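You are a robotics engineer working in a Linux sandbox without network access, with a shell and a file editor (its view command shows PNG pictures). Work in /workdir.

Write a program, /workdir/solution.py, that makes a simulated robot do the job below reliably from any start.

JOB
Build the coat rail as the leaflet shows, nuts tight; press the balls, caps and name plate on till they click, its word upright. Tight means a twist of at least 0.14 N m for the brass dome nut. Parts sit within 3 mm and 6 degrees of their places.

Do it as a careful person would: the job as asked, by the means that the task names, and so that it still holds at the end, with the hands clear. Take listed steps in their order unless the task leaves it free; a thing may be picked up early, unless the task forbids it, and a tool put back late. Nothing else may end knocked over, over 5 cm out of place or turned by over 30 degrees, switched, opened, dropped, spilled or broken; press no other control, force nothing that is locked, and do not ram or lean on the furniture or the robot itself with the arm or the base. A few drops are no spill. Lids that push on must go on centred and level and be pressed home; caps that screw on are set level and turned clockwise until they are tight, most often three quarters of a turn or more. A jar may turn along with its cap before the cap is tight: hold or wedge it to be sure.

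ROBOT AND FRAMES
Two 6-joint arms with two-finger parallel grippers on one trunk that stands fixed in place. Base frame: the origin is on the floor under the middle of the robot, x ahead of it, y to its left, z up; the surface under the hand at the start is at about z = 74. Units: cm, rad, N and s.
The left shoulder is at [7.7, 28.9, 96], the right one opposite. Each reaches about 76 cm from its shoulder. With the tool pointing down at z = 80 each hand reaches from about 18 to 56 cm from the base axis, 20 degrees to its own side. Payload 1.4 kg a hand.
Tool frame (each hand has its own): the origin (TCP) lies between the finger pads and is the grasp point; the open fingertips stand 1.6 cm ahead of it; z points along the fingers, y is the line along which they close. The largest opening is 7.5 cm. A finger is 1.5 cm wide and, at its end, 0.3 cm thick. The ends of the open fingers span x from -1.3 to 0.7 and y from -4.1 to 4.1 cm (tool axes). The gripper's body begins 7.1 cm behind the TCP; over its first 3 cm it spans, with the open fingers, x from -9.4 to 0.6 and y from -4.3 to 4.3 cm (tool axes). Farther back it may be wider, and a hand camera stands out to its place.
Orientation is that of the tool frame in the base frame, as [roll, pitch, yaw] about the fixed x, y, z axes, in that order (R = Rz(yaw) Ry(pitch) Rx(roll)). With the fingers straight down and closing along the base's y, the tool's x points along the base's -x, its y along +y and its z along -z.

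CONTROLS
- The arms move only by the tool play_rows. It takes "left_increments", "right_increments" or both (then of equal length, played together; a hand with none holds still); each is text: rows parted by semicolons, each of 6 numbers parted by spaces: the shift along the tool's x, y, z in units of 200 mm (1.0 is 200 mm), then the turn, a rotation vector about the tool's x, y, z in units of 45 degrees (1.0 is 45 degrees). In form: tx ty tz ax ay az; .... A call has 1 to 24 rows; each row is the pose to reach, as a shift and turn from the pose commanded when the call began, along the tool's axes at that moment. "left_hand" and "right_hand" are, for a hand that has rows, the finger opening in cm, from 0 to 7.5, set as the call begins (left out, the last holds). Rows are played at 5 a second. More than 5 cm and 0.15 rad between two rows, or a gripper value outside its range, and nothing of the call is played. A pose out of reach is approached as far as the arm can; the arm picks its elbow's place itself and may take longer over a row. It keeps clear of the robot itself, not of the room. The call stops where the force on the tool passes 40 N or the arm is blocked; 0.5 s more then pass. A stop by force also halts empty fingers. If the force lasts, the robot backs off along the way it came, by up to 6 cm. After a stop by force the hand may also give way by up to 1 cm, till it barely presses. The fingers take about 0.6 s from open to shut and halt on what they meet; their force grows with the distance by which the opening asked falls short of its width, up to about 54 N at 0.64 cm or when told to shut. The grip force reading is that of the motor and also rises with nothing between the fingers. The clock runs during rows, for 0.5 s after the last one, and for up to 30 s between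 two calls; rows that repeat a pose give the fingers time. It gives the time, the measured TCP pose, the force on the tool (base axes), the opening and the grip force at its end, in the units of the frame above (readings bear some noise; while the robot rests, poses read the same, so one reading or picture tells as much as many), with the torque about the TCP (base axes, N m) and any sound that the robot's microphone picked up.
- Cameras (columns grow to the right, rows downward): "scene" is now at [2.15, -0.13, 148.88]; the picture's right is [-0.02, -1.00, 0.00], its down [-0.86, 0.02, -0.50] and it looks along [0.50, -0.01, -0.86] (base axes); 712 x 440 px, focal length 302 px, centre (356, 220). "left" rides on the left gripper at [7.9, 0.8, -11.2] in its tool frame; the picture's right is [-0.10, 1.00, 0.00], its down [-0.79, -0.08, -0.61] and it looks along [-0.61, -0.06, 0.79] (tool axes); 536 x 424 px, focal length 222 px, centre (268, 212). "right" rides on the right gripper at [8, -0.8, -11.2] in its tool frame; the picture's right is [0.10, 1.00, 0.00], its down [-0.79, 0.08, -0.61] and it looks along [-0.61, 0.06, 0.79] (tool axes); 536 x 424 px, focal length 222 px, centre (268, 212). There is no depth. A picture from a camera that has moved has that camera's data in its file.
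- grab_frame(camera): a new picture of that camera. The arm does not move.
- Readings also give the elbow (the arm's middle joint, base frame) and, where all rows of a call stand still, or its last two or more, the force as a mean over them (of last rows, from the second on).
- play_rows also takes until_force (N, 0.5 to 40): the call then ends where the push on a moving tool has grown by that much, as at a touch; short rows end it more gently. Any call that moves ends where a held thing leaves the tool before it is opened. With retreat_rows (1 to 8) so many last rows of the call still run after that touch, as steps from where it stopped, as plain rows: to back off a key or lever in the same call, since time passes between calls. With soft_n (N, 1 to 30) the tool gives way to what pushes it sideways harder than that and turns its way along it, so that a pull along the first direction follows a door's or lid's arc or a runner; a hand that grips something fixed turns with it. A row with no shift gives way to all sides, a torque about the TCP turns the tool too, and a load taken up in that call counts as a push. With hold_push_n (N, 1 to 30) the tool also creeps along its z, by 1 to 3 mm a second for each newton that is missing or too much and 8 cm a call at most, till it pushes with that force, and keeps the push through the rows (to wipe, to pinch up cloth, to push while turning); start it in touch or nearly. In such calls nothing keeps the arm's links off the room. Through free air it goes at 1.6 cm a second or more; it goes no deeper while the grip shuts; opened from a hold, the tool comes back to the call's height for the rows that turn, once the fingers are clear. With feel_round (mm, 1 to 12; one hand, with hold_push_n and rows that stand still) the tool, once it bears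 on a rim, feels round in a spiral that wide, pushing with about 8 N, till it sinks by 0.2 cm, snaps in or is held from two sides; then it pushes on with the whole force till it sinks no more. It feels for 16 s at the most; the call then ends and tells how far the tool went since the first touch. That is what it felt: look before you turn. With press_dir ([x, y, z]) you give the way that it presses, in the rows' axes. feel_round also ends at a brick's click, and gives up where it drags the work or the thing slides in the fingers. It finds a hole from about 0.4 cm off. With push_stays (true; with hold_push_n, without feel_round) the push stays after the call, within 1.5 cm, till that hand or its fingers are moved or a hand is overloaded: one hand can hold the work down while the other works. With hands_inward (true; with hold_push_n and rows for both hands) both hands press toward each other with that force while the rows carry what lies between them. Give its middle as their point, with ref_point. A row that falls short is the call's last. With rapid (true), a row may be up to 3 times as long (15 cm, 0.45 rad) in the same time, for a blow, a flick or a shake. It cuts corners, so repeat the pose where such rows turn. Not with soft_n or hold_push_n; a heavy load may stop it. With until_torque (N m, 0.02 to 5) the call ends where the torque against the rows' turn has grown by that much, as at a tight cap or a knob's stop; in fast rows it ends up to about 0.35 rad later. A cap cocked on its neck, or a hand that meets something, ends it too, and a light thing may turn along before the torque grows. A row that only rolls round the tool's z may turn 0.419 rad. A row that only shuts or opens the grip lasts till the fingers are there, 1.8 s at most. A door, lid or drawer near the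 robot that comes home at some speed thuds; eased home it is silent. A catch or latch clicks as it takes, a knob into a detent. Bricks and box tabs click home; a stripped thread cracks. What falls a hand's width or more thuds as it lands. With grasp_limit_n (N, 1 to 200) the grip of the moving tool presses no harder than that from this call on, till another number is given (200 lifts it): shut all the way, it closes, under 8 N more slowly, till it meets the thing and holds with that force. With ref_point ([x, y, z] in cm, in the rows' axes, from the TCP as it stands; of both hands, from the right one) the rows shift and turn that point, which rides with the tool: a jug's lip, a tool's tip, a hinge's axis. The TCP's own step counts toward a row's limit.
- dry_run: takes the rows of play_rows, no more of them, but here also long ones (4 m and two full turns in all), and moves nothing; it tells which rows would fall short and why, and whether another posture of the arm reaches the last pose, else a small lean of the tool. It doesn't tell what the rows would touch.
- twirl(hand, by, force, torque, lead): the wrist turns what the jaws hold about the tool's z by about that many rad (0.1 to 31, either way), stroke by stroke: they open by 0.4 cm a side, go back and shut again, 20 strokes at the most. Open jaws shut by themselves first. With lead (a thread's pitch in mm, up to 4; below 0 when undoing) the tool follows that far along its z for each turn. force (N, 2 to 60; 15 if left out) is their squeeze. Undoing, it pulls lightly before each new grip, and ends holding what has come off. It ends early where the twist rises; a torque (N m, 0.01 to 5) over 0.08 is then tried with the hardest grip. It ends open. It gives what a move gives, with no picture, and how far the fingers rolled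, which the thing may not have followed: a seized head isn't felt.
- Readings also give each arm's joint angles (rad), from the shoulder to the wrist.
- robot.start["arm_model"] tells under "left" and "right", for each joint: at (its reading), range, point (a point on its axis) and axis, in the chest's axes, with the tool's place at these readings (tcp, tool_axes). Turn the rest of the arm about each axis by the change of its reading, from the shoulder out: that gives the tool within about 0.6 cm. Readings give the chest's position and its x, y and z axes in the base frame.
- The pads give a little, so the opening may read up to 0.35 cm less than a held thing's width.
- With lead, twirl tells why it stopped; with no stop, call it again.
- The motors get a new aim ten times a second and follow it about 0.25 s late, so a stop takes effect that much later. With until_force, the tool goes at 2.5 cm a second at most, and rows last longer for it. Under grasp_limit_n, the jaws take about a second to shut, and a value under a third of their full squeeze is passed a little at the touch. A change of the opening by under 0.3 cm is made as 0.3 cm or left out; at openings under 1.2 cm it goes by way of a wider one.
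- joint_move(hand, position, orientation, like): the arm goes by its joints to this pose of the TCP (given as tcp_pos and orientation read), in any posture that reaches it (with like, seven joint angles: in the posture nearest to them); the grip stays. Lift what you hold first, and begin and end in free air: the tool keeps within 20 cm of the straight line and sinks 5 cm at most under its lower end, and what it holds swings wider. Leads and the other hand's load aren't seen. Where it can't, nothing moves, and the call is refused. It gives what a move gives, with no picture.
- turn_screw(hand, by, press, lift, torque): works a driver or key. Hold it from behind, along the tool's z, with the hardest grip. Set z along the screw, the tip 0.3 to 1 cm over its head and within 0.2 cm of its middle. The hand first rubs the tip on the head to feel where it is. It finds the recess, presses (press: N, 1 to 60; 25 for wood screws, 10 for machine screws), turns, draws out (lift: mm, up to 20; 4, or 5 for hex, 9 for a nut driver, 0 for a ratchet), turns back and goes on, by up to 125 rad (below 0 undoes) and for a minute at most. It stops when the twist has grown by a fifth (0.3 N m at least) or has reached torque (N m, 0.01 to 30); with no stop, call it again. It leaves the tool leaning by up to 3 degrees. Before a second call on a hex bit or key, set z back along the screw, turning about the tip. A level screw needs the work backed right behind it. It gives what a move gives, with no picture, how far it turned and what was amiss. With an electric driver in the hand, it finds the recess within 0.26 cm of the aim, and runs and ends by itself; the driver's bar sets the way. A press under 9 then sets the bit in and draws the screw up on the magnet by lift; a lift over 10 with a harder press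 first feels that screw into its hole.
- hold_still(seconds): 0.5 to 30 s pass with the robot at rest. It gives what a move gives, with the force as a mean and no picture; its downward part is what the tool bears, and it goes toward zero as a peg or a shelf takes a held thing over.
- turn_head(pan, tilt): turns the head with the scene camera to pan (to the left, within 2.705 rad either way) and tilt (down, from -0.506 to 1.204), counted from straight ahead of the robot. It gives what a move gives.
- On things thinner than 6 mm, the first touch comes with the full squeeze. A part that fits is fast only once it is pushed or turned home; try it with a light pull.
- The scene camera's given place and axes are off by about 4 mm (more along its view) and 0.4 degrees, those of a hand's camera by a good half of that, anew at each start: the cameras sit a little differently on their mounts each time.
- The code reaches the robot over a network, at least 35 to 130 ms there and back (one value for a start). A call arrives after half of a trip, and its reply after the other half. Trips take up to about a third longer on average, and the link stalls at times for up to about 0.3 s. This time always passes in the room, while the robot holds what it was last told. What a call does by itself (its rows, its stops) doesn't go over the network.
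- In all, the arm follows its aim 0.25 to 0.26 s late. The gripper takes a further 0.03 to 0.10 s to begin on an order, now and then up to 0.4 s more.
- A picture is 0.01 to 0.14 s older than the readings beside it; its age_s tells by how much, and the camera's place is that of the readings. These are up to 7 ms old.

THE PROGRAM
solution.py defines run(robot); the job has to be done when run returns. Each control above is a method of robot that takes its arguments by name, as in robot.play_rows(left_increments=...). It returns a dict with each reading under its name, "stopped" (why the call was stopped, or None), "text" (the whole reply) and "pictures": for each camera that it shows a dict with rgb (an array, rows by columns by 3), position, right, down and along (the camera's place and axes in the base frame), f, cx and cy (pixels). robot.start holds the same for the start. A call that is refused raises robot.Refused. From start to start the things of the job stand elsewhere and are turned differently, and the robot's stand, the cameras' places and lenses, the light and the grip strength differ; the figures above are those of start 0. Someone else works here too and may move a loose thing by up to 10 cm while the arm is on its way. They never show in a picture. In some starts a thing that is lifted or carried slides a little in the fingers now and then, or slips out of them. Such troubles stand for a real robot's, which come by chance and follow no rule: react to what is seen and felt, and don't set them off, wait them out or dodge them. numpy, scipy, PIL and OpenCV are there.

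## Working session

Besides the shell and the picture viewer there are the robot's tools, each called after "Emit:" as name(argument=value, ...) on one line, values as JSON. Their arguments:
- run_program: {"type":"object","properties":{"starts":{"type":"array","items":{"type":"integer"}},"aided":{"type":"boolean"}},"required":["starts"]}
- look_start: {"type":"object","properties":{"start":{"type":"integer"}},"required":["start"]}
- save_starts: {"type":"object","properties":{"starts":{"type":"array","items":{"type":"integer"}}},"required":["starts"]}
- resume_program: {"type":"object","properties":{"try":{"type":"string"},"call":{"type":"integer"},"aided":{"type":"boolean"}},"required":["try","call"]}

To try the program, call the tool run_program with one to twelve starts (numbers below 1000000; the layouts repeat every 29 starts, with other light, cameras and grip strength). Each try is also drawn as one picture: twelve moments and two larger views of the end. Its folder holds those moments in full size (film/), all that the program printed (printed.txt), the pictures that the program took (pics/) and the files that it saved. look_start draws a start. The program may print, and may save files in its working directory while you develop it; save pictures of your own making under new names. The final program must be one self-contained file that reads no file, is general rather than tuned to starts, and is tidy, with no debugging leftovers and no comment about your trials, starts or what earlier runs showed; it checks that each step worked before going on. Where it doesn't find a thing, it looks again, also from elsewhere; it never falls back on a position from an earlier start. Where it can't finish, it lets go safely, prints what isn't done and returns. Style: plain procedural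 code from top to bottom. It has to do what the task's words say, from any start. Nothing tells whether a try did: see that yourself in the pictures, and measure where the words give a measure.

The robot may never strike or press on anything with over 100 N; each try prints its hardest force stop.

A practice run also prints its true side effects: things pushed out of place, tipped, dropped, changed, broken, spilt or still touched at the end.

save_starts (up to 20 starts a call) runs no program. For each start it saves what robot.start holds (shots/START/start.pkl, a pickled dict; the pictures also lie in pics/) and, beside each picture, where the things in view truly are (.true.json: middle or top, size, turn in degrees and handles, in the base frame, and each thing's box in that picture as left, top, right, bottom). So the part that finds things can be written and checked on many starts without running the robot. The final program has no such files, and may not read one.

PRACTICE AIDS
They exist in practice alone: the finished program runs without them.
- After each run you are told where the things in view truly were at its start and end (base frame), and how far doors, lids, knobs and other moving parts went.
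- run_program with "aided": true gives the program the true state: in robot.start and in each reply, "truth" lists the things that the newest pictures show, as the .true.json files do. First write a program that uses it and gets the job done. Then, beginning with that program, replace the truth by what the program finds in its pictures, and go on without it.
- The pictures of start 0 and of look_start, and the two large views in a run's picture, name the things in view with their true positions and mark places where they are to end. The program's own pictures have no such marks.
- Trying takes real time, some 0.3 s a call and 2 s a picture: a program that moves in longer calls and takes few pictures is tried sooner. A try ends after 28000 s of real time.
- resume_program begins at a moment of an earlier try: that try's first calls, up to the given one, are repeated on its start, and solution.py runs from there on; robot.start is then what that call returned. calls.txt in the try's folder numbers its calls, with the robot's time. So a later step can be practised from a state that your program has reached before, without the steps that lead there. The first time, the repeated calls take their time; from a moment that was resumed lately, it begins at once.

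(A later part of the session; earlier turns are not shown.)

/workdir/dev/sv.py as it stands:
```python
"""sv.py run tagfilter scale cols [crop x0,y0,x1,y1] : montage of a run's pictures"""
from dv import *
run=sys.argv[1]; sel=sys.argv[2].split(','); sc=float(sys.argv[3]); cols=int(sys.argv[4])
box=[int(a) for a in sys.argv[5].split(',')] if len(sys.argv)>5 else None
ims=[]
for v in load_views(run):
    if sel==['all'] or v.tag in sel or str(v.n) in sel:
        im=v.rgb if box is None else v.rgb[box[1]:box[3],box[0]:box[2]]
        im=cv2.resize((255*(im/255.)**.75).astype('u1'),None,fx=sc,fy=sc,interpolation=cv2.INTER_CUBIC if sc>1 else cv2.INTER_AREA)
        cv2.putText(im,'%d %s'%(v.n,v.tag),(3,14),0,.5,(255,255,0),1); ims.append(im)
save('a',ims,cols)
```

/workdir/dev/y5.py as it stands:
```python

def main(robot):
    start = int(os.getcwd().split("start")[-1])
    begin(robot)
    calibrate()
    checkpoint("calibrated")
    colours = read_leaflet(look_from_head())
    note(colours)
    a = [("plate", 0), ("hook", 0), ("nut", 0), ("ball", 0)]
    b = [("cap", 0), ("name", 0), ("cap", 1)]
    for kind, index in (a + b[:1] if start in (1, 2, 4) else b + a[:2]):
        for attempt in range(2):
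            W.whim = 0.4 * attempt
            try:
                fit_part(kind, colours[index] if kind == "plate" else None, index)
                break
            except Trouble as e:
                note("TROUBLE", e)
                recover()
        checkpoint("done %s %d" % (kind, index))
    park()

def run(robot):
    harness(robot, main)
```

Emit:
run_program(starts=[0,1,2,3,4,5], aided=true)

```text
start 0: the program ran to its end; ended at 784 s after 517 calls; force stops 0; side effects: none; picture: runs/025_start0/film.png
truly, at the start (base frame, cm): red back plate middle [40.7, 13.0, 75.7], turned -90.0 degrees; swan neck hook middle [48.6, 45.2, 77.3], turned 95.0 degrees; yellow back plate middle [40.7, 26.9, 75.7], turned -90.0 degrees; swan neck hook middle [66.1, 22.2, 77.3], turned -37.0 degrees; green back plate middle [40.7, 5.9, 75.7], turned -90.0 degrees; swan neck hook middle [47.9, 52.4, 77.3], turned 115.0 degrees; blue back plate middle [40.7, 19.9, 75.7], turned -90.0 degrees; swan neck hook middle [38.1, 47.3, 77.3], turned -8.0 degrees; brass dome nut middle [35.5, 3.9, 75.1], turned 83.0 degrees; white ball middle [55.3, -29.9, 75.9], turned 141.0 degrees; brass dome nut middle [38.0, -23.7, 74.9], turned -32.0 degrees; white ball middle [41.4, -37.6, 75.0], turned -2.0 degrees; brass dome nut middle [64.5, -8.5, 74.9], turned -35.0 degrees; white ball middle [45.9, 8.2, 75.1], turned -93.0 degrees; brass dome nut middle [40.3, 9.9, 75.6], turned 142.0 degrees; white ball middle [67.4, -16.5, 75.0], turned -115.0 degrees
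truly, at the end (base frame, cm): red back plate middle [40.7, 13.0, 75.7], turned -90.0 degrees; swan neck hook middle [53.2, 24.4, 79.9], turned -90.0 degrees; yellow back plate middle [40.7, 26.9, 75.7], turned -90.0 degrees; swan neck hook middle [35.1, -13.2, 74.8], turned 91.0 degrees; green back plate middle [40.7, 5.9, 75.7], turned -90.0 degrees; swan neck hook middle [47.9, 52.4, 77.3], turned 115.0 degrees; blue back plate middle [40.7, 19.9, 75.7], turned -90.0 degrees; swan neck hook middle [38.1, 47.3, 77.3], turned -8.0 degrees; brass dome nut middle [35.5, 3.9, 75.1], turned 83.0 degrees; white ball middle [55.2, -29.8, 75.9], turned 141.0 degrees; brass dome nut middle [38.0, -23.7, 74.9], turned -32.0 degrees; white ball middle [41.4, -37.6, 75.0], turned -2.0 degrees; brass dome nut middle [64.5, -8.5, 74.9], turned -35.0 degrees; white ball middle [45.9, 8.2, 75.1], turned -93.0 degrees; brass dome nut middle [40.3, 9.9, 75.6], turned 142.0 degrees; white ball middle [67.4, -16.5, 75.0], turned -115.0 degrees

start 1: the program ran to its end; ended at 712 s after 440 calls; force stops 0; side effects: none; picture: runs/025_start1/film.png
truly, at the start (base frame, cm): red back plate middle [36.9, 14.2, 75.7], turned -93.0 degrees; swan neck hook middle [34.2, 42.4, 77.3], turned 47.0 degrees; yellow back plate middle [37.6, 28.2, 75.7], turned -93.0 degrees; swan neck hook middle [38.9, 63.1, 77.3], turned 2.0 degrees; green back plate middle [36.5, 7.2, 75.7], turned -93.0 degrees; swan neck hook middle [37.3, 51.4, 77.3], turned -136.0 degrees; blue back plate middle [37.2, 21.2, 75.7], turned -93.0 degrees; swan neck hook middle [56.9, 51.5, 77.3], turned -177.0 degrees; brass dome nut middle [45.8, 12.0, 74.9], turned 116.0 degrees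; white ball middle [51.5, -29.0, 75.0], turned 72.0 degrees; brass dome nut middle [30.5, -8.6, 74.9], turned -130.0 degrees; white ball middle [56.9, -5.1, 75.0], turned -17.0 degrees; brass dome nut middle [39.8, -4.6, 74.9], turned 73.0 degrees; white ball middle [41.2, -26.9, 75.0], turned 115.0 degrees; brass dome nut middle [43.0, 7.2, 74.9], turned -142.0 degrees; white ball middle [69.7, -10.9, 75.0], turned -158.0 degrees
truly, at the end (base frame, cm): red back plate middle [54.6, 34.4, 76.8], turned -90.0 degrees; swan neck hook middle [34.2, 42.4, 77.3], turned 47.0 degrees; yellow back plate middle [37.6, 28.2, 75.7], turned -93.0 degrees; swan neck hook middle [38.9, 63.1, 77.3], turned 2.0 degrees; green back plate middle [36.5, 7.2, 75.7], turned -93.0 degrees; swan neck hook middle [37.3, 51.4, 77.3], turned -136.0 degrees; blue back plate middle [37.2, 21.2, 75.7], turned -93.0 degrees; swan neck hook middle [53.1, 34.5, 80.3], turned -90.0 degrees; brass dome nut middle [55.8, 34.5, 78.3], turned 177.0 degrees; white ball middle [51.5, -29.0, 75.0], turned 72.0 degrees; brass dome nut middle [30.5, -8.6, 74.9], turned -130.0 degrees; white ball middle [47.2, 52.7, 75.0], turned 22.0 degrees; brass dome nut middle [39.8, -4.6, 74.9], turned 73.0 degrees; white ball middle [41.2, -26.9, 75.0], turned 115.0 degrees; brass dome nut middle [43.0, 7.2, 74.9], turned -142.0 degrees; white ball middle [69.7, -10.9, 75.0], turned -158.0 degrees

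start 2: the program ran to its end; ended at 520 s after 315 calls; force stops 0; side effects: none; picture: runs/025_start2/film.png
truly, at the start (base frame, cm): red back plate middle [27.7, 26.7, 75.7], turned -91.0 degrees; swan neck hook middle [64.2, 68.9, 77.3], turned -170.0 degrees; yellow back plate middle [27.9, 40.7, 75.7], turned -91.0 degrees; swan neck hook middle [44.0, 61.0, 77.3], turned -21.0 degrees; green back plate middle [27.6, 19.7, 75.7], turned -91.0 degrees; swan neck hook middle [29.0, 49.3, 77.3], turned -85.0 degrees; blue back plate middle [27.8, 33.7, 75.7], turned -91.0 degrees; swan neck hook middle [55.1, 66.6, 77.3], turned -78.0 degrees; brass dome nut middle [34.4, -11.3, 74.9], turned -39.0 degrees; white ball middle [27.2, -4.1, 75.0], turned 124.0 degrees; white ball middle [31.1, 5.0, 75.1], turned 64.0 degrees; brass dome nut middle [25.5, 0.9, 74.9], turned -132.0 degrees; white ball middle [44.8, -7.3, 76.0], turned 173.0 degrees; brass dome nut middle [52.9, -5.5, 75.7], turned 98.0 degrees; white ball middle [21.0, -3.1, 75.0], turned 64.0 degrees; copper cover cap middle [49.6, -13.3, 76.3], turned -110.0 degrees
truly, at the end (base frame, cm): red back plate middle [44.6, 44.4, 76.8], turned -90.0 degrees; swan neck hook middle [64.2, 68.9, 77.3], turned -170.0 degrees; yellow back plate middle [27.9, 40.7, 75.7], turned -91.0 degrees; swan neck hook middle [43.2, 44.5, 80.3], turned -91.0 degrees; green back plate middle [27.6, 19.7, 75.7], turned -91.0 degrees; swan neck hook middle [29.0, 49.3, 77.3], turned -85.0 degrees; blue back plate middle [27.8, 33.7, 75.7], turned -91.0 degrees; swan neck hook middle [55.1, 66.6, 77.3], turned -78.0 degrees; brass dome nut middle [34.4, -11.3, 74.9], turned -39.0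 degrees; white ball middle [27.2, -4.1, 75.0], turned 124.0 degrees; brass dome nut middle [19.1, 21.9, 74.9], turned -130.0 degrees; white ball middle [23.6, -19.1, 75.1], turned -135.0 degrees; brass dome nut middle [22.9, -7.8, 74.9], turned -118.0 degrees; white ball middle [44.8, -7.3, 76.0], turned 173.0 degrees; brass dome nut middle [52.9, -5.5, 75.7], turned 98.0 degrees; white ball middle [21.0, -3.1, 75.0], turned 64.0 degrees

start 3: the program ran to its end; ended at 721 s after 467 calls; force stops 0; side effects: none; picture: runs/025_start3/film.png
truly, at the start (base frame, cm): red back plate middle [34.4, 26.1, 75.7], turned -92.0 degrees; swan neck hook middle [35.0, 58.3, 77.3], turned -82.0 degrees; yellow back plate middle [34.9, 40.1, 75.7], turned -92.0 degrees; green back plate middle [34.2, 19.1, 75.7], turned -92.0 degrees; swan neck hook middle [31.9, 49.9, 77.3], turned -58.0 degrees; blue back plate middle [34.6, 33.1, 75.7], turned -92.0 degrees; swan neck hook middle [58.8, 57.7, 77.3], turned 3.0 degrees; brass dome nut middle [36.3, -23.3, 74.9], turned 174.0 degrees; white ball middle [26.6, -5.3, 75.0], turned -32.0 degrees; brass dome nut middle [44.9, -2.3, 75.7], turned 127.0 degrees; white ball middle [51.3, -21.5, 75.0], turned 38.0 degrees; brass dome nut middle [30.6, 5.4, 74.9], turned -149.0 degrees; white ball middle [59.1, 24.7, 75.0], turned 120.0 degrees; brass dome nut middle [31.1, 0.1, 74.9], turned -44.0 degrees; white ball middle [59.1, 10.1, 75.0], turned -117.0 degrees; copper cover cap middle [46.6, -14.4, 76.3], turned -91.0 degrees
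truly, at the end (base frame, cm): red back plate middle [49.7, 39.5, 76.8], turned -91.0 degrees; swan neck hook middle [35.0, 58.3, 77.3], turned -82.0 degrees; yellow back plate middle [34.9, 40.1, 75.7], turned -92.0 degrees; swan neck hook middle [41.0, 67.9, 77.3], turned -158.0 degrees; green back plate middle [34.2, 19.1, 75.7], turned -92.0 degrees; swan neck hook middle [31.9, 49.9, 77.3], turned -58.0 degrees; blue back plate middle [34.6, 33.1, 75.7], turned -92.0 degrees; swan neck hook middle [58.8, 57.7, 77.3], turned 3.0 degrees; brass dome nut middle [36.3, -23.3, 74.9], turned 174.0 degrees; white ball middle [26.6, -5.3, 75.0], turned -32.0 degrees; brass dome nut middle [44.9, -2.3, 75.7], turned 127.0 degrees; white ball middle [51.3, -21.5, 75.0], turned 38.0 degrees; brass dome nut middle [30.6, 5.4, 74.9], turned -149.0 degrees; white ball middle [59.1, 24.7, 75.0], turned 120.0 degrees; brass dome nut middle [31.1, 0.1, 74.9], turned -44.0 degrees; white ball middle [59.1, 10.1, 75.0], turned -117.0 degrees

start 4: the program ran to its end; ended at 631 s after 380 calls; force stops 0; side effects: none; picture: runs/025_start4/film.png
truly, at the start (base frame, cm): red back plate middle [38.4, 28.7, 75.7], turned -90.0 degrees; swan neck hook middle [35.6, 55.3, 77.3], turned -6.0 degrees; yellow back plate middle [38.4, 42.7, 75.7], turned -90.0 degrees; swan neck hook middle [51.3, 58.9, 77.3], turned -28.0 degrees; green back plate middle [38.4, 21.7, 75.7], turned -90.0 degrees; swan neck hook middle [57.6, 70.8, 77.3], turned 165.0 degrees; blue back plate middle [38.4, 35.7, 75.7], turned -90.0 degrees; swan neck hook middle [43.5, 73.1, 77.3], turned -71.0 degrees; brass dome nut middle [30.7, 23.5, 74.9], turned 69.0 degrees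; white ball middle [65.5, 4.5, 75.0], turned 158.0 degrees; brass dome nut middle [34.7, 11.0, 74.9], turned 73.0 degrees; white ball middle [43.5, 13.0, 75.0], turned 17.0 degrees; brass dome nut middle [42.9, -17.8, 74.9], turned -76.0 degrees; white ball middle [65.1, -15.5, 75.0], turned 76.0 degrees; brass dome nut middle [64.2, 8.9, 74.9], turned -95.0 degrees; white ball middle [51.4, -21.3, 75.0], turned -140.0 degrees
truly, at the end (base frame, cm): red back plate middle [54.7, 39.5, 76.8], turned -90.0 degrees; swan neck hook middle [35.6, 55.3, 77.3], turned -6.0 degrees; yellow back plate middle [38.4, 42.7, 75.7], turned -90.0 degrees; swan neck hook middle [53.1, 39.4, 80.3], turned -89.0 degrees; green back plate middle [38.4, 21.7, 75.7], turned -90.0 degrees; swan neck hook middle [57.6, 70.8, 77.3], turned 165.0 degrees; blue back plate middle [38.4, 35.7, 75.7], turned -90.0 degrees; swan neck hook middle [43.5, 73.1, 77.3], turned -71.0 degrees; brass dome nut middle [55.8, 39.5, 78.3], turned 25.0 degrees; white ball middle [44.3, 59.7, 75.0], turned 178.0 degrees; brass dome nut middle [34.7, 11.0, 74.9], turned 73.0 degrees; white ball middle [32.1, 1.3, 75.0], turned 16.0 degrees; brass dome nut middle [42.9, -17.8, 74.9], turned -76.0 degrees; white ball middle [65.1, -15.5, 75.0], turned 76.0 degrees; brass dome nut middle [64.2, 8.9, 74.9], turned -95.0 degrees; white ball middle [51.4, -21.3, 75.0], turned -140.0 degrees

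start 5: the program ran to its end; ended at 116 s after 73 calls; force stops 0; side effects: none; picture: runs/025_start5/film.png
truly, at the start (base frame, cm): red back plate middle [29.2, 15.9, 75.7], turned -87.0 degrees; swan neck hook middle [48.1, 46.0, 77.3], turned 71.0 degrees; yellow back plate middle [28.6, 29.8, 75.7], turned -87.0 degrees; swan neck hook middle [55.4, 22.6, 77.3], turned 40.0 degrees; green back plate middle [29.6, 8.9, 75.7], turned -87.0 degrees; swan neck hook middle [59.9, 44.7, 77.3], turned -93.0 degrees; blue back plate middle [28.9, 22.9, 75.7], turned -87.0 degrees; swan neck hook middle [30.7, 42.6, 77.3], turned 10.0 degrees; brass dome nut middle [26.8, -28.1, 74.9], turned -165.0 degrees; white ball middle [19.4, 5.5, 75.0], turned 136.0 degrees; brass dome nut middle [20.1, -11.4, 74.9], turned -146.0 degrees; white ball middle [26.4, -20.9, 75.0], turned 142.0 degrees; brass dome nut middle [39.1, -16.4, 76.1], turned 180.0 degrees; white ball middle [32.1, -10.2, 75.0], turned -50.0 degrees; brass dome nut middle [28.5, 0.0, 74.8], turned 42.0 degrees; white ball middle [27.5, -9.7, 75.0], turned -169.0 degrees
truly, at the end (base frame, cm): red back plate middle [29.2, 15.9, 75.7], turned -87.0 degrees; swan neck hook middle [48.1, 46.0, 77.3], turned 71.0 degrees; yellow back plate middle [28.6, 29.8, 75.7], turned -87.0 degrees; swan neck hook middle [55.4, 22.6, 77.3], turned 40.0 degrees; green back plate middle [29.6, 8.9, 75.7], turned -87.0 degrees; swan neck hook middle [59.9, 44.7, 77.3], turned -93.0 degrees; blue back plate middle [28.9, 22.9, 75.7], turned -87.0 degrees; swan neck hook middle [30.7, 42.6, 77.3], turned 10.0 degrees; brass dome nut middle [26.8, -28.1, 74.9], turned -165.0 degrees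; white ball middle [19.4, 5.5, 75.0], turned 136.0 degrees; brass dome nut middle [20.1, -11.4, 74.9], turned -146.0 degrees; white ball middle [26.4, -20.9, 75.0], turned 142.0 degrees; brass dome nut middle [39.1, -16.4, 76.1], turned 180.0 degrees; white ball middle [32.1, -10.2, 75.0], turned -50.0 degrees; brass dome nut middle [28.5, 0.0, 74.8], turned 42.0 degrees; white ball middle [27.5, -9.7, 75.0], turned -169.0 degrees
CRASH  line 2003, in harness
    main(_Proxy(robot))
    ~~~~^^^^^^^^^^^^^^^
  File "solution.py", line 2036, in main
    colours = read_leaflet(look_from_head())
  File "solution.py", line 815, in read_leaflet
    raise Trouble("the leaflet cannot be read")
<run_path>.Trouble: the leaflet cannot be read
```

```bash
cd /workdir; for s in 0 3; do echo == $s; grep -v -E "held|lower|hover \[|over \[|down \[|shut|CHECKPOINT|truth|landed|put \[" runs/025_start$s/log.txt | cut -c1-330 | sed 's/play_rows//' | tail -n +5 | head -48; done
```

```text
== 0
[80 129] plan right staged 2.840 3.550 yaw -0 pitch 30 [2.05]
[105 168] examine left cap [ 32.    -12.     74.575] -> [ 31.844 -12.099  74.706] tilt 0 yaw 0 [0.585 0.569 0.586]
[105 168] plan left direct 0.013 3.550 yaw -120 pitch 10 [2.05]
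[118 185]    rail [0.031 0.075 0.016] 0.003 [0.601 0.379 0.526] [-0.018 -3.45   2.021]
[134 195]    >>  {'hold_push_n': 30, 'feel_round': 4, 'press_dir': [np.float64(0.20394788246557935), np.float64(0.013674033233457767), np.float64(0.9788862457164964)]} ['the left tool went since the first touch: [-0.01, 0.02, -0.01]']
[134 212]    felt [-0.013 -0.144 -0.071] F [ 0.9 -0.2 10.9] T [-0.01  0.02  0.03] gap 1.990
[137 214]    pull [ 0.009 -0.     0.138] [-1.7  1.2  0.4]
[147 226]    rail [ 0.058  0.008 -0.052] -0.001 [0.305 0.359 0.226] [ 1.525 -2.295  1.112]
[147 226] check cap 0 [-0.039  0.071  0.152] [-0.024 -0.012  0.   ] [0.44  0.509 0.503]
[156 249] examine left name [39.991 -4.987 74.5  ] -> [39.953 -5.052 74.469] tilt 0 yaw 87 [0.959 0.956 0.68 ]
[156 249] plan left direct 0.075 4.100 yaw -3 pitch 20 [2.6]
[170 269]    rail [0.054 0.139 0.17 ] -0.001 [0.532 0.369 0.616] [-1.221 -0.388  1.724]
[194 282]    >>  {'hold_push_n': 30, 'feel_round': 4, 'press_dir': [np.float64(0.3652991595254895), np.float64(-0.019262176180633687), np.float64(0.9306908684513656)]} ['the left tool went since the first touch: [0.04, 0.05, 0.04]']
[194 299]    felt [0.233 0.299 0.047] F [ 1.6 -2.  10.6] T [0.19 0.1  0.02] gap 2.500
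[197 301]    pull [-0.338  0.307  0.096] [-3.2  0.7  1.1]
[207 314]    rail [ 0.107  0.273 -0.09 ] 0.001 [0.124 0.256 0.247] [-4.207  1.565  1.293]
[207 314] check name 0 [-0.439  0.311  0.486] [-0.047 -0.146 -0.036] [0.661 0.292 0.567]
[207 314] TROUBLE the name does not sit in its place
[216 336] examine left name [54.189 10.811 77.1  ] -> [53.723 10.807 77.407] tilt 0 yaw -2 [0.85  0.456 0.788]
[216 336] plan left direct 0.211 4.100 yaw -92 pitch 30 [2.6]
[229 353]    rail [0.041 0.025 0.092] 0.003 [0.576 0.507 0.488] [-0.105 -2.393  1.021]
[254 368]    >>  {'hold_push_n': 30, 'feel_round': 4, 'press_dir': [np.float64(0.4856825179474177), np.float64(-0.038760243114292034), np.float64(0.8732755208489341)]} ['the left tool went since the first touch: [0.01, 0.03, 0.02]']
[254 385]    felt [0.16  0.294 0.01 ] F [-3.2 -0.3  7.5] T [ 0.09  0.05 -0.02] gap 2.540
[257 387]    pull [-0.095  0.362  0.118] [-1.9 -0.4  2.6]
[267 399]    rail [0.065 0.038 0.034] -0.001 [0.211 0.305 0.27 ] [ 0.659  1.923 -2.409]
[267 399] check name 0 [0.015 0.338 0.118] [-0.069 -0.     0.003] [0.52  0.427 0.474]
[267 399] TROUBLE the name does not sit in its place
[276 420] examine right cap [ 57.213 -36.03   76.275] -> [ 57.547 -36.099  75.878] tilt 171 yaw -128 [0.441 0.435 0.44 ]
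[276 420] plan right staged 7.685 3.550 yaw 52 pitch 49 [2.05]
[302 458] examine left cap [36.5   -7.5   75.072] -> [35.979 -7.891 75.128] tilt 92 yaw 122 [0.61  0.597 0.529]
[310 476] examine right cap [35.979 -7.891 75.128] -> [35.851 -7.732 75.112] tilt 89 yaw -59 [0.59  0.494 0.516]
[310 476] plan right staged 4.373 3.550 yaw -59 pitch -29 [2.05]
[332 508] examine right cap [ 41.    -55.5    74.786] -> [ 41.148 -55.475  74.629] tilt 0 yaw 0 [0.574 0.635 0.623]
[332 508] plan right direct 0.075 3.550 yaw -30 pitch 20 [2.05]
[348 528]    rail [0.068 0.01  0.07 ] -0.001 [0.508 0.528 0.465] [-1.036  3.997 -2.322]
[364 538]    >>  {'hold_push_n': 30, 'feel_round': 4, 'press_dir': [np.float64(0.28136270638161653), np.float64(0.017299030018086418), np.float64(0.9594455539623109)]} ['the right tool went since the first touch: [0.02, 0.03, -0.01]']
[364 554]    felt [-0.087 -0.025 -0.033] F [-2.9 -0.5  7.8] T [ 0.04 -0.04 -0.04] gap 1.950
[367 556]    pull [ 0.011 -0.052  0.143] [-1.  -0.4  1.9]
[377 568]    rail [ 0.189 -0.092  0.061] -0.002 [0.386 0.346 0.202] [ 0.535 -0.54   1.402]
[377 568] check cap 1 [ 0.02   0.031 -0.003] [-0.005 -0.001 -0.   ] [0.472 0.484 0.421]
[385 587] examine left red [40.821 13.156 75.7  ] -> [40.716 13.13  75.755] tilt 4 yaw 0 [0.606 0.628 0.384]
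[385 587] TROUBLE a plate cannot be gripped
[395 611] examine left red [40.82  13.158 75.7  ] -> [40.748 13.161 75.775] tilt 5 yaw 0 [0.746 0.453 0.534]
[395 611] TROUBLE a plate cannot be gripped
[405 634] examine left hook [66.216 22.496 77.   ] -> [66.161 22.616 77.063] tilt 1 yaw 54 [0.501 0.607 0.573]
[405 634] plan left staged 3.767 2.700 yaw 9 pitch 31 [1.2]
[427 665] examine left hook [35. -9. 77.] -> [35.166 -9.063 77.131] tilt 0 yaw 0 [0.563 0.575 0.571]
[427 665] plan left direct 0.036 3.300 yaw 0 pitch 10 [1.8]
== 3
[86 146] examine right cap [53.343 -3.838 75.755] -> [52.447 -3.473 76.325] tilt 0 yaw 0 [0.474 0.329 0.486]
[86 146] plan right staged 3.176 3.550 yaw 30 pitch 20 [2.05]
[109 182] examine left cap [36.5    3.    74.575] -> [37.018  2.696 74.24 ] tilt 0 yaw -0 [0.548 0.468 0.107]
[109 182] plan left direct 0.013 3.550 yaw 50 pitch 10 [2.05]
[124 206]    rail [ 0.35   0.081 -0.401] -0.004 [0.372 0.328 0.31 ] [-4.911  5.878  0.778]
[141 235] examine left cap [25.943 62.384 74.575] -> [25.922 62.784 74.645] tilt 0 yaw -0 [0.495 0.391 0.335]
[141 235] plan left direct 0.020 3.550 yaw -30 pitch 10 [2.05]
[155 257]    rail [ 0.111  0.092 -0.103] 0.000 [0.469 0.478 0.041] [-0.42  -0.067  0.271]
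[178 272]    >>  {'hold_push_n': 30, 'feel_round': 4, 'press_dir': [np.float64(0.032224869863142824), np.float64(0.02117786913495505), np.float64(0.9992562512294862)]} ['the left tool went since the first touch: [-0.04, 0.0, -0.02]']
[178 289]    felt [-0.166  0.067  0.116] F [2.  1.3 9. ] T [-0.05 -0.13  0.  ] gap 1.920
[181 291]    pull [-0.348 -0.112  0.131] [-0.3  0.1  0.5]
[191 304]    rail [ 0.033  0.144 -0.034] 0.000 [0.193 0.024 0.386] [-2.985  0.233  2.314]
[191 304] check cap 0 [-0.237 -0.049  0.092] [ 0.002  0.008 -0.   ] [0.31  0.075 0.055]
[191 304] TROUBLE the cap does not sit in its place
[200 326] examine left name [33.223  8.918 74.5  ] -> [33.424  8.714 74.283] tilt 0 yaw -100 [0.965 0.958 0.954]
[200 326] plan left direct 0.013 7.040 yaw -100 pitch 10 [5.54]
[213 345]    rail [ 0.212 -0.131 -0.12 ] 0.004 [0.546 0.466 0.642] [-2.921 -0.871  2.512]
[237 360]    >>  {'hold_push_n': 30, 'feel_round': 4, 'press_dir': [np.float64(0.07459335870241676), np.float64(-0.037925909188628724), np.float64(0.996492577117215)]} ['the left tool went since the first touch: [0.01, 0.01, -0.01]']
[237 377]    felt [-0.089  0.087 -0.104] F [-2.7  1.4  9.1] T [-0.09 -0.11 -0.03] gap 5.520
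[240 379]    pull [ 0.025 -0.02   0.211] [-0.7  1.1 -1.5]
[250 393]    rail [ 0.19   0.042 -0.019] 0.004 [0.298 0.229 0.227] [-0.047 -6.005  4.137]
[250 393] check name 0 [-0.001 -0.045  0.017] [ 0.002 -0.006 -0.022] [0.561 0.224 0.362]
[260 419] examine left cap [ 46.728 -14.574  76.275] -> [ 47.216 -14.87   76.28 ] tilt 0 yaw 0 [0.412 0.081 0.309]
[268 437] examine right cap [ 47.216 -14.87   76.28 ] -> [ 46.843 -14.65   76.124] tilt 0 yaw 0 [0.275 0.273 0.378]
[268 437] plan right direct 0.162 3.550 yaw -40 pitch 30 [2.05]
[280 454] TROUBLE the arm was stopped on its way
[290 480] examine left cap [47.885 11.067 77.175] -> [47.885 10.751 77.619] tilt 23 yaw 144 [0.463 0.236 0.209]
[290 480] plan left staged 2.661 3.550 yaw -36 pitch 43 [2.05]
[310 508] examine left cap [26.    64.5   74.575] -> [26.34  64.691 74.643] tilt 163 yaw 165 [0.411 0.257 0.331]
[310 508] plan left staged 9.234 3.550 yaw 127 pitch 37 [2.05]
[335 541] examine left cap [26.    64.5   75.072] -> [27.476 63.733 74.951] tilt 0 yaw 0 [0.087 0.576 0.553]
[335 541] plan left direct 0.110 3.550 yaw -20 pitch 20 [2.05]
[348 561] TROUBLE the arm was stopped on its way
[357 584] examine left red [34.84 25.97 75.7 ] -> [34.88  25.924 75.535] tilt 4 yaw -2 [0.599 0.722 0.601]
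[357 584] plan left direct 0.285 4.860 yaw -2 pitch 10 [3.36]
[370 600]    rail [ 0.216  0.183 -0.05 ] 0.004 [0.339 0.443 0.348] [-0.795 -0.585 -0.651]
[407 630]    rail [0.247 0.001 0.089] -0.002 [0.074 0.443 0.019] [ 2.338 -2.046  0.588]
[407 630] TROUBLE the rail cannot be made out
[417 652] examine left red [50.25  38.973 76.8  ] -> [49.952 39.47  76.659] tilt 0 yaw 1 [0.661 0.416 0.025]
[417 652] plan left direct 3.140 4.860 yaw 1 pitch 40 [3.36]
[430 670]    rail [ 0.09  -0.007 -0.03 ] -0.002 [0.415 0.025 0.113] [-1.347  0.18   1.908]
[459 698]    rail [ 0.318  0.05  -0.294] -0.004 [0.329 0.195 0.354] [-2.961  1.018  3.903]
[459 698] check plate 0 [0.018 0.144 0.107] [ 0.018 -0.     0.   ] [0.454 0.376 0.529]
[463 704]    >>  {'left_hand': 4.0} ['stopped in row 18 (left hand): the arm was blocked; the commanded pose is now the measured one']
[463 712] TROUBLE the arm was stopped on its way
[464 712]    >>  {} ['stopped in row 3 (left hand): the arm was blocked; the commanded pose is now the measured one']
[465 713]    >>  {} ['stopped in row 17 (left hand): the arm was blocked; the commanded pose is now the measured one']
[465 718] TROUBLE the arm was stopped on its way
```

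```bash
cd /workdir; for s in 1 4 2; do echo == $s; grep -v -E "held|lower|hover \[|over \[|down \[|shut|CHECKPOINT|truth|landed|put \[|stroke [0-9]*\.[0-9] [-0-9.]* True" runs/025_start$s/log.txt | sed -e 's/play_rows//' -e "s/'press_dir': \[[^]]*\]//" -e "s/; the commanded pose is now the measured one//" -e "s/{'rapid[^}]*}/R/"| cut -c1-200 | tail -n +4 | head -42; done
```

```text
== 1
[76 125] examine left red [36.763 13.99  75.7  ] -> [36.789 13.997 75.668] tilt 1 yaw -3 [0.483 0.696 0.574]
[76 125] plan left direct 0.058 4.860 yaw -3 pitch 10 [3.36]
[89 144]    rail [ 0.077 -0.003  0.122] 0.001 [0.267 0.467 0.265] [-2.986  0.969  1.74 ]
[118 175]    rail [0.041 0.115 0.034] -0.001 [0.539 0.493 0.28 ] [ 3.103 -0.677 -2.292]
[118 175] check plate 0 [ 0.033 -0.049 -0.049] [0.014 0.001 0.007] [0.749 0.652 0.327]
[126 192] examine left hook [56.78  51.133 77.   ] -> [56.859 51.313 76.827] tilt 0 yaw -87 [0.568 0.507 0.555]
[126 192] plan left staged 3.399 3.300 yaw 93 pitch 30 [1.8]
[148 223] examine left hook [50. 54. 77.] -> [49.678 54.078 76.976] tilt 0 yaw 120 [0.537 0.553 0.414]
[148 223] plan left direct 0.013 3.300 yaw 120 pitch 10 [1.8]
[161 239]    rail [0.027 0.057 0.05 ] 0.000 [0.376 0.567 0.544] [-0.246 -1.578  1.602]
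[188 263]    rail [0.057 0.006 0.037] 0.000 [0.478 0.134 0.416] [ 0.048 -0.424  0.348]
[188 263] check hook 0 [ 0.01   0.027 -0.288] [-0.007  0.015  0.006] [0.499 0.49  0.419]
[197 285] examine left nut [45.704 11.922 74.85 ] -> [45.691 11.708 74.757] tilt 0 yaw -0 [0.585 0.574 0.609]
[197 285] plan left direct 1.285 3.640 yaw -10 pitch 10 [2.14]
[210 304]    rail [0.062 0.095 0.001] 0.003 [0.467 0.434 0.345] [ 0.494  0.108 -2.137]
[223 318]    started 1.92 [-0.085  0.017  0.474] F [-3.5  0.4  2.3] T [-0.02 -0.1   0.06] gap 2.050
[225 320]    pull [0.041 0.069 0.259] [-3.  -0.3 -5.8]
[264 438]    >>  R ['stopped in row 10 (left hand): the torque grew by the amount asked']
[264 442]    stroke 36.4 1.55 False [-0.15   0.117  0.027] F [ 0.8  1.5 -0.9] T [-0.19  0.06 -0.12] gap 2.050
[267 445]    >>  {'until_torque': 0.2} ['stopped in row 3 (left hand): the torque grew by the amount asked']
[267 447]    stroke 37.9 0.10 False [-0.152 -0.105  0.058] F [ 3.1 -0.1  1.6] T [-0.03  0.12 -0.08] gap 2.050
[270 449]    >>  {'until_torque': 0.2} ['stopped in row 3 (left hand): the torque grew by the amount asked']
[270 450]    stroke 38.0 0.09 False [-0.119 -0.033 -0.085] F [-1.8 -0.3  0.8] T [-0.06 -0.13 -0.18] gap 2.050
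[279 460]    rail [0.037 0.079 0.006] -0.002 [0.283 0.408 0.375] [-0.807 -1.176  2.839]
[279 460] check nut 0 [ 0.078 -0.006 -0.018] [-0.008 -0.016 -0.   ] [0.406 0.386 0.433]
[287 481] examine right ball [57.005 -5.371 75.   ] -> [56.737 -5.373 75.04 ] tilt 0 yaw 0 [0.385 0.456 0.424]
[295 500] examine left ball [56.737 -5.373 75.04 ] -> [56.763 -5.479 75.014] tilt 0 yaw 0 [0.463 0.416 0.449]
[295 500] plan left direct 0.249 3.700 yaw -70 pitch 40 [2.2]
[307 517] TROUBLE the ball has slipped
[328 556] examine left ball [ 32.168 -17.917  75.   ] -> [ 32.105 -17.931  75.186] tilt 0 yaw 0 [0.486 0.447 0.465]
[328 556] plan left direct 0.087 3.700 yaw -90 pitch 20 [2.2]
[344 576]    rail [ 0.065 -0.022 -0.002] -0.002 [0.472 0.409 0.33 ] [-1.326 -0.214  2.586]
[344 576]    tip [-2.514 14.489  6.299] [-0.018  0.012  0.   ] [0.171 0.293 0.294]
[359 586] TROUBLE the ball has slipped
[378 619] examine right cap [ 59.896 -11.509  76.275] -> [ 60.044 -11.589  76.109] tilt 0 yaw 0 [0.44  0.578 0.524]
[386 639] examine left cap [ 60.044 -11.589  76.109] -> [ 60.217 -11.497  76.329] tilt 0 yaw -0 [0.583 0.577 0.577]
[386 639] plan left direct 0.336 3.550 yaw -30 pitch 50 [2.05]
[402 661]    rail [0.068 0.055 0.059] 0.002 [0.385 0.46  0.469] [ 0.381 -0.95  -0.452]
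[426 691]    felt [ 0.232 -0.287 -0.322] F [-3.2  1.   1.9] T [-0.01 -0.05 -0.03] gap 1.980
[429 693]    pull [-0.142  0.175  0.169] [ 4.9  1.6 -5.3]
[439 707]    rail [-0.004  0.024  0.038] 0.004 [0.223 0.214 0.292] [ 1.372 -2.368 -0.999]
[439 707] check cap 0 [ 0.044 -0.065 -0.035] [ 0.001 -0.013 -0.   ] [0.307 0.437 0.268]
== 4
[76 120] examine left red [38.444 28.996 75.7  ] -> [38.3   28.975 75.727] tilt 0 yaw 0 [0.352 0.576 0.704]
[76 120] plan left direct 0.154 4.860 yaw 0 pitch 10 [3.36]
[89 139]    rail [ 0.006  0.154 -0.075] -0.002 [0.409 0.347 0.521] [-1.043 -0.772  2.053]
[118 166]    rail [ 0.034 -0.066  0.023] -0.001 [0.52  0.056 0.434] [-0.77   1.271  0.292]
[118 166] check plate 0 [ 0.251  0.147 -0.248] [-0.003  0.013  0.006] [0.551 0.327 0.513]
[126 181] examine left hook [51.237 59.248 77.   ] -> [51.233 59.304 76.658] tilt 1 yaw 62 [0.546 0.397 0.395]
[126 181] plan left direct 0.123 3.300 yaw 62 pitch 19 [1.8]
[141 202]    rail [ 0.071  0.042 -0.049] -0.002 [0.509 0.149 0.591] [ 1.336 -3.13   2.548]
[168 227]    rail [ 0.     0.045 -0.04 ] -0.000 [0.407 0.466 0.497] [ 1.619  2.166 -3.739]
[168 227] check hook 0 [ 0.034  0.051 -0.169] [-0.005  0.003  0.003] [0.564 0.468 0.442]
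[176 248] examine left nut [30.53  23.708 74.85 ] -> [30.568 23.74  75.02 ] tilt 0 yaw -0 [0.525 0.608 0.609]
[176 248] plan left direct 2.487 3.640 yaw 90 pitch 10 [2.14]
[189 271]    rail [ 0.103  0.047 -0.087] -0.000 [0.427 0.467 0.318] [ 0.893  1.79  -2.737]
[203 284]    started 2.09 [-0.09   0.049  0.487] F [-0.8  0.8  5.6] T [-0.05 -0.04  0.01] gap 2.050
[205 286]    pull [ 0.043 -0.006  0.323] [-1.6  1.2 -6.3]
[242 401]    >>  R ['stopped in row 6 (left hand): the torque grew by the amount asked']
[242 403]    stroke 37.6 0.23 False [-0.153  0.014  0.116] F [2.1 0.6 1.3] T [ 0.    0.03 -0.26] gap 2.050
[245 405]    >>  {'until_torque': 0.2} ['stopped in row 2 (left hand): the torque grew by the amount asked']
[245 406]    stroke 37.9 -0.00 False [-0.226 -0.144 -0.011] F [-2.9  0.1 -0.4] T [-0.19 -0.18 -0.06] gap 2.090
[248 408]    >>  {'until_torque': 0.2} ['stopped in row 3 (left hand): the torque grew by the amount asked']
[248 409]    stroke 37.9 0.02 False [-0.129 -0.024  0.038] F [-5.1 -0.3 -0.1] T [-0.15 -0.34 -0.08] gap 2.090
[257 422]    rail [ 0.269  0.056 -0.024] 0.001 [0.294 0.139 0.352] [-2.54   0.738  1.268]
[257 422] check nut 0 [-0.012 -0.035 -0.241] [-0.044  0.01   0.   ] [0.221 0.305 0.516]
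[266 442] examine left ball [43.808 13.355 75.   ] -> [43.387 13.265 75.272] tilt 0 yaw -0 [0.506 0.37  0.487]
[266 442] plan left direct 0.013 3.700 yaw -0 pitch 10 [2.2]
[275 454] TROUBLE the ball has slipped
[292 492] examine left ball [65.944  4.867 75.   ] -> [65.336  4.808 75.313] tilt 0 yaw -0 [0.47  0.561 0.436]
[292 492] plan left direct 0.317 3.700 yaw -20 pitch 40 [2.2]
[305 510]    rail [ 0.218  0.067 -0.145] -0.001 [0.439 0.331 0.507] [-0.398 -1.602  2.237]
[305 510]    tip [-2.332 14.555  6.076] [-0.022  0.001 -0.011] [0.202 0.199 0.055]
[318 525]    felt [ 1.603  0.156 -5.153] F [-1.2 -0.8  0.8] T [ 0.02 -0.05 -0.01] gap 2.090
[319 525] TROUBLE the ball has slipped
[337 558] examine left cap [57.752 -3.364 76.275] -> [58.088 -3.796 76.215] tilt 0 yaw -0 [0.424 0.307 0.418]
[337 558] plan left direct 0.249 3.550 yaw -0 pitch 40 [2.05]
[350 578]    rail [ 0.114  0.026 -0.05 ] 0.001 [0.421 0.427 0.442] [ 0.568 -0.492 -0.783]
[366 590]    >>  {'hold_push_n': 30, 'feel_round': 4, } ['the left tool went since the first touch: [0.0, 0.02, -0.04]']
[366 608]    felt [ 0.131  0.037 -0.259] F [-2.3 -0.5  9.5] T [-0.04  0.01 -0.06] gap 1.980
[369 610]    pull [-0.109  0.132  0.196] [ 0.5 -0.5  1.2]
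[379 626]    rail [ 0.11   0.011 -0.175] -0.007 [0.331 0.405 0.307] [ 4.653 -3.311  1.65 ]
[379 626] check cap 0 [-0.053  0.018 -0.049] [-0.007 -0.049 -0.   ] [0.397 0.269 0.267]
[380 631] END cpu 40 real 917
== 2
[77 126] examine left red [27.559 26.781 75.7  ] -> [27.65  26.758 75.796] tilt 4 yaw -1 [0.71  0.386 0.714]
[77 126] plan left direct 1.253 4.860 yaw -1 pitch -10 [3.36]
[90 146]    rail [0.011 0.008 0.053] 0.001 [0.488 0.478 0.395] [-0.228  2.027 -2.369]
[118 172]    rail [ 0.027 -0.015 -0.017] -0.000 [0.513 0.424 0.49 ] [ 2.121 -3.063  1.071]
[118 172] check plate 0 [-0.043 -0.046 -0.076] [-0.006 -0.009 -0.002] [0.733 0.643 0.434]
[126 189] examine left hook [43.557 60.679 77.   ] -> [44.001 61.139 77.02 ] tilt 0 yaw 69 [0.566 0.451 0.607]
[126 189] plan left direct 0.026 3.300 yaw 69 pitch 10 [1.8]
[139 209]    rail [ 0.035 -0.005  0.054] 0.000 [0.609 0.567 0.486] [-2.652  1.801  0.815]
[165 235]    rail [ 0.032 -0.084  0.044] -0.002 [0.574 0.369 0.534] [0.047 0.528 0.622]
[165 235] check hook 0 [-0.056  0.052 -0.143] [-0.005 -0.003 -0.001] [0.579 0.551 0.528]
[173 255] examine left nut [26.149 17.038 75.45 ] -> [25.158 17.251 76.799] tilt 90 yaw 87 [0.221 0.1   0.125]
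[173 255] TROUBLE a nut is not where it was seen
[182 278] examine left nut [25.383  1.027 74.85 ] -> [25.592  1.007 74.854] tilt 0 yaw -0 [0.614 0.601 0.575]
[182 278] plan left direct 1.077 3.640 yaw -70 pitch -0 [2.14]
[184 282] TROUBLE a nut has moved
[193 305] examine left ball [31.261  5.248 75.   ] -> [31.104  5.161 75.126] tilt 151 yaw -1 [0.405 0.46  0.553]
[201 325] examine right ball [31.104  5.161 75.126] -> [31.101  5.174 75.175] tilt 144 yaw -10 [0.351 0.662 0.219]
[201 325] plan right staged 7.026 3.700 yaw -18 pitch 25 [2.2]
[204 331]    >>  {} ["right hand out of reach, approached as far as the arm can: row 3 (row 3: the arm would meet the robot's body; short by 0.7 cm and 0.0 rad)"]
[204 332] TROUBLE the fingers met something
[213 353] examine left ball [31.259  5.246 75.   ] -> [31.156  5.205 75.233] tilt 151 yaw -12 [0.507 0.408 0.617]
[213 353] plan left staged 7.563 3.700 yaw -12 pitch 21 [2.2]
[236 384] examine left ball [32.    3.   75.15] -> [31.985  3.052 75.078] tilt 127 yaw 144 [0.545 0.487 0.438]
[236 384] plan left staged 6.791 3.700 yaw -36 pitch 3 [2.2]
[244 392]    >>  {} ["left hand out of reach, approached as far as the arm can: row 18 (row 18: the arm would meet the robot's body; short by 0.7 cm and 0.0 rad)"]
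[244 396] TROUBLE the arm was stopped on its way
[264 437] examine right cap [58.274 -4.477 76.275] -> [58.778 -4.552 76.119] tilt 0 yaw 0 [0.467 0.443 0.325]
[272 456] examine left cap [58.778 -4.552 76.119] -> [58.611 -4.496 76.356] tilt 0 yaw 0 [0.429 0.588 0.535]
[272 456] plan left direct 0.249 3.550 yaw -50 pitch 40 [2.05]
[287 478]    rail [-0.025  0.013 -0.116] -0.005 [0.497 0.392 0.549] [-2.526  1.039  3.775]
[301 486]    >>  {'hold_push_n': 30, 'feel_round': 4, } ['the left tool went since the first touch: [-0.21, -0.11, -0.38]']
[301 503]    felt [ 0.004 -0.33   0.052] F [-8.7  2.7 11.7] T [ 0.01 -0.09 -0.02] gap 1.950
[304 505]    pull [-0.003 -0.     0.281] [-1.3  3.  -1.3]
[314 516]    rail [-0.007 -0.073  0.04 ] -0.002 [0.225 0.229 0.02 ] [ 0.31   1.58  -0.955]
[314 516] check cap 0 [-0.014  0.008  0.041] [ 0.002 -0.017  0.   ] [0.411 0.349 0.418]
[315 520] END cpu 49 real 625
```

```bash
cd /workdir/dev; export OMP_NUM_THREADS=1; python sv.py 025_start0 touch,pressed 2.2 4 170,130,370,290
```

```text
(no output)
```

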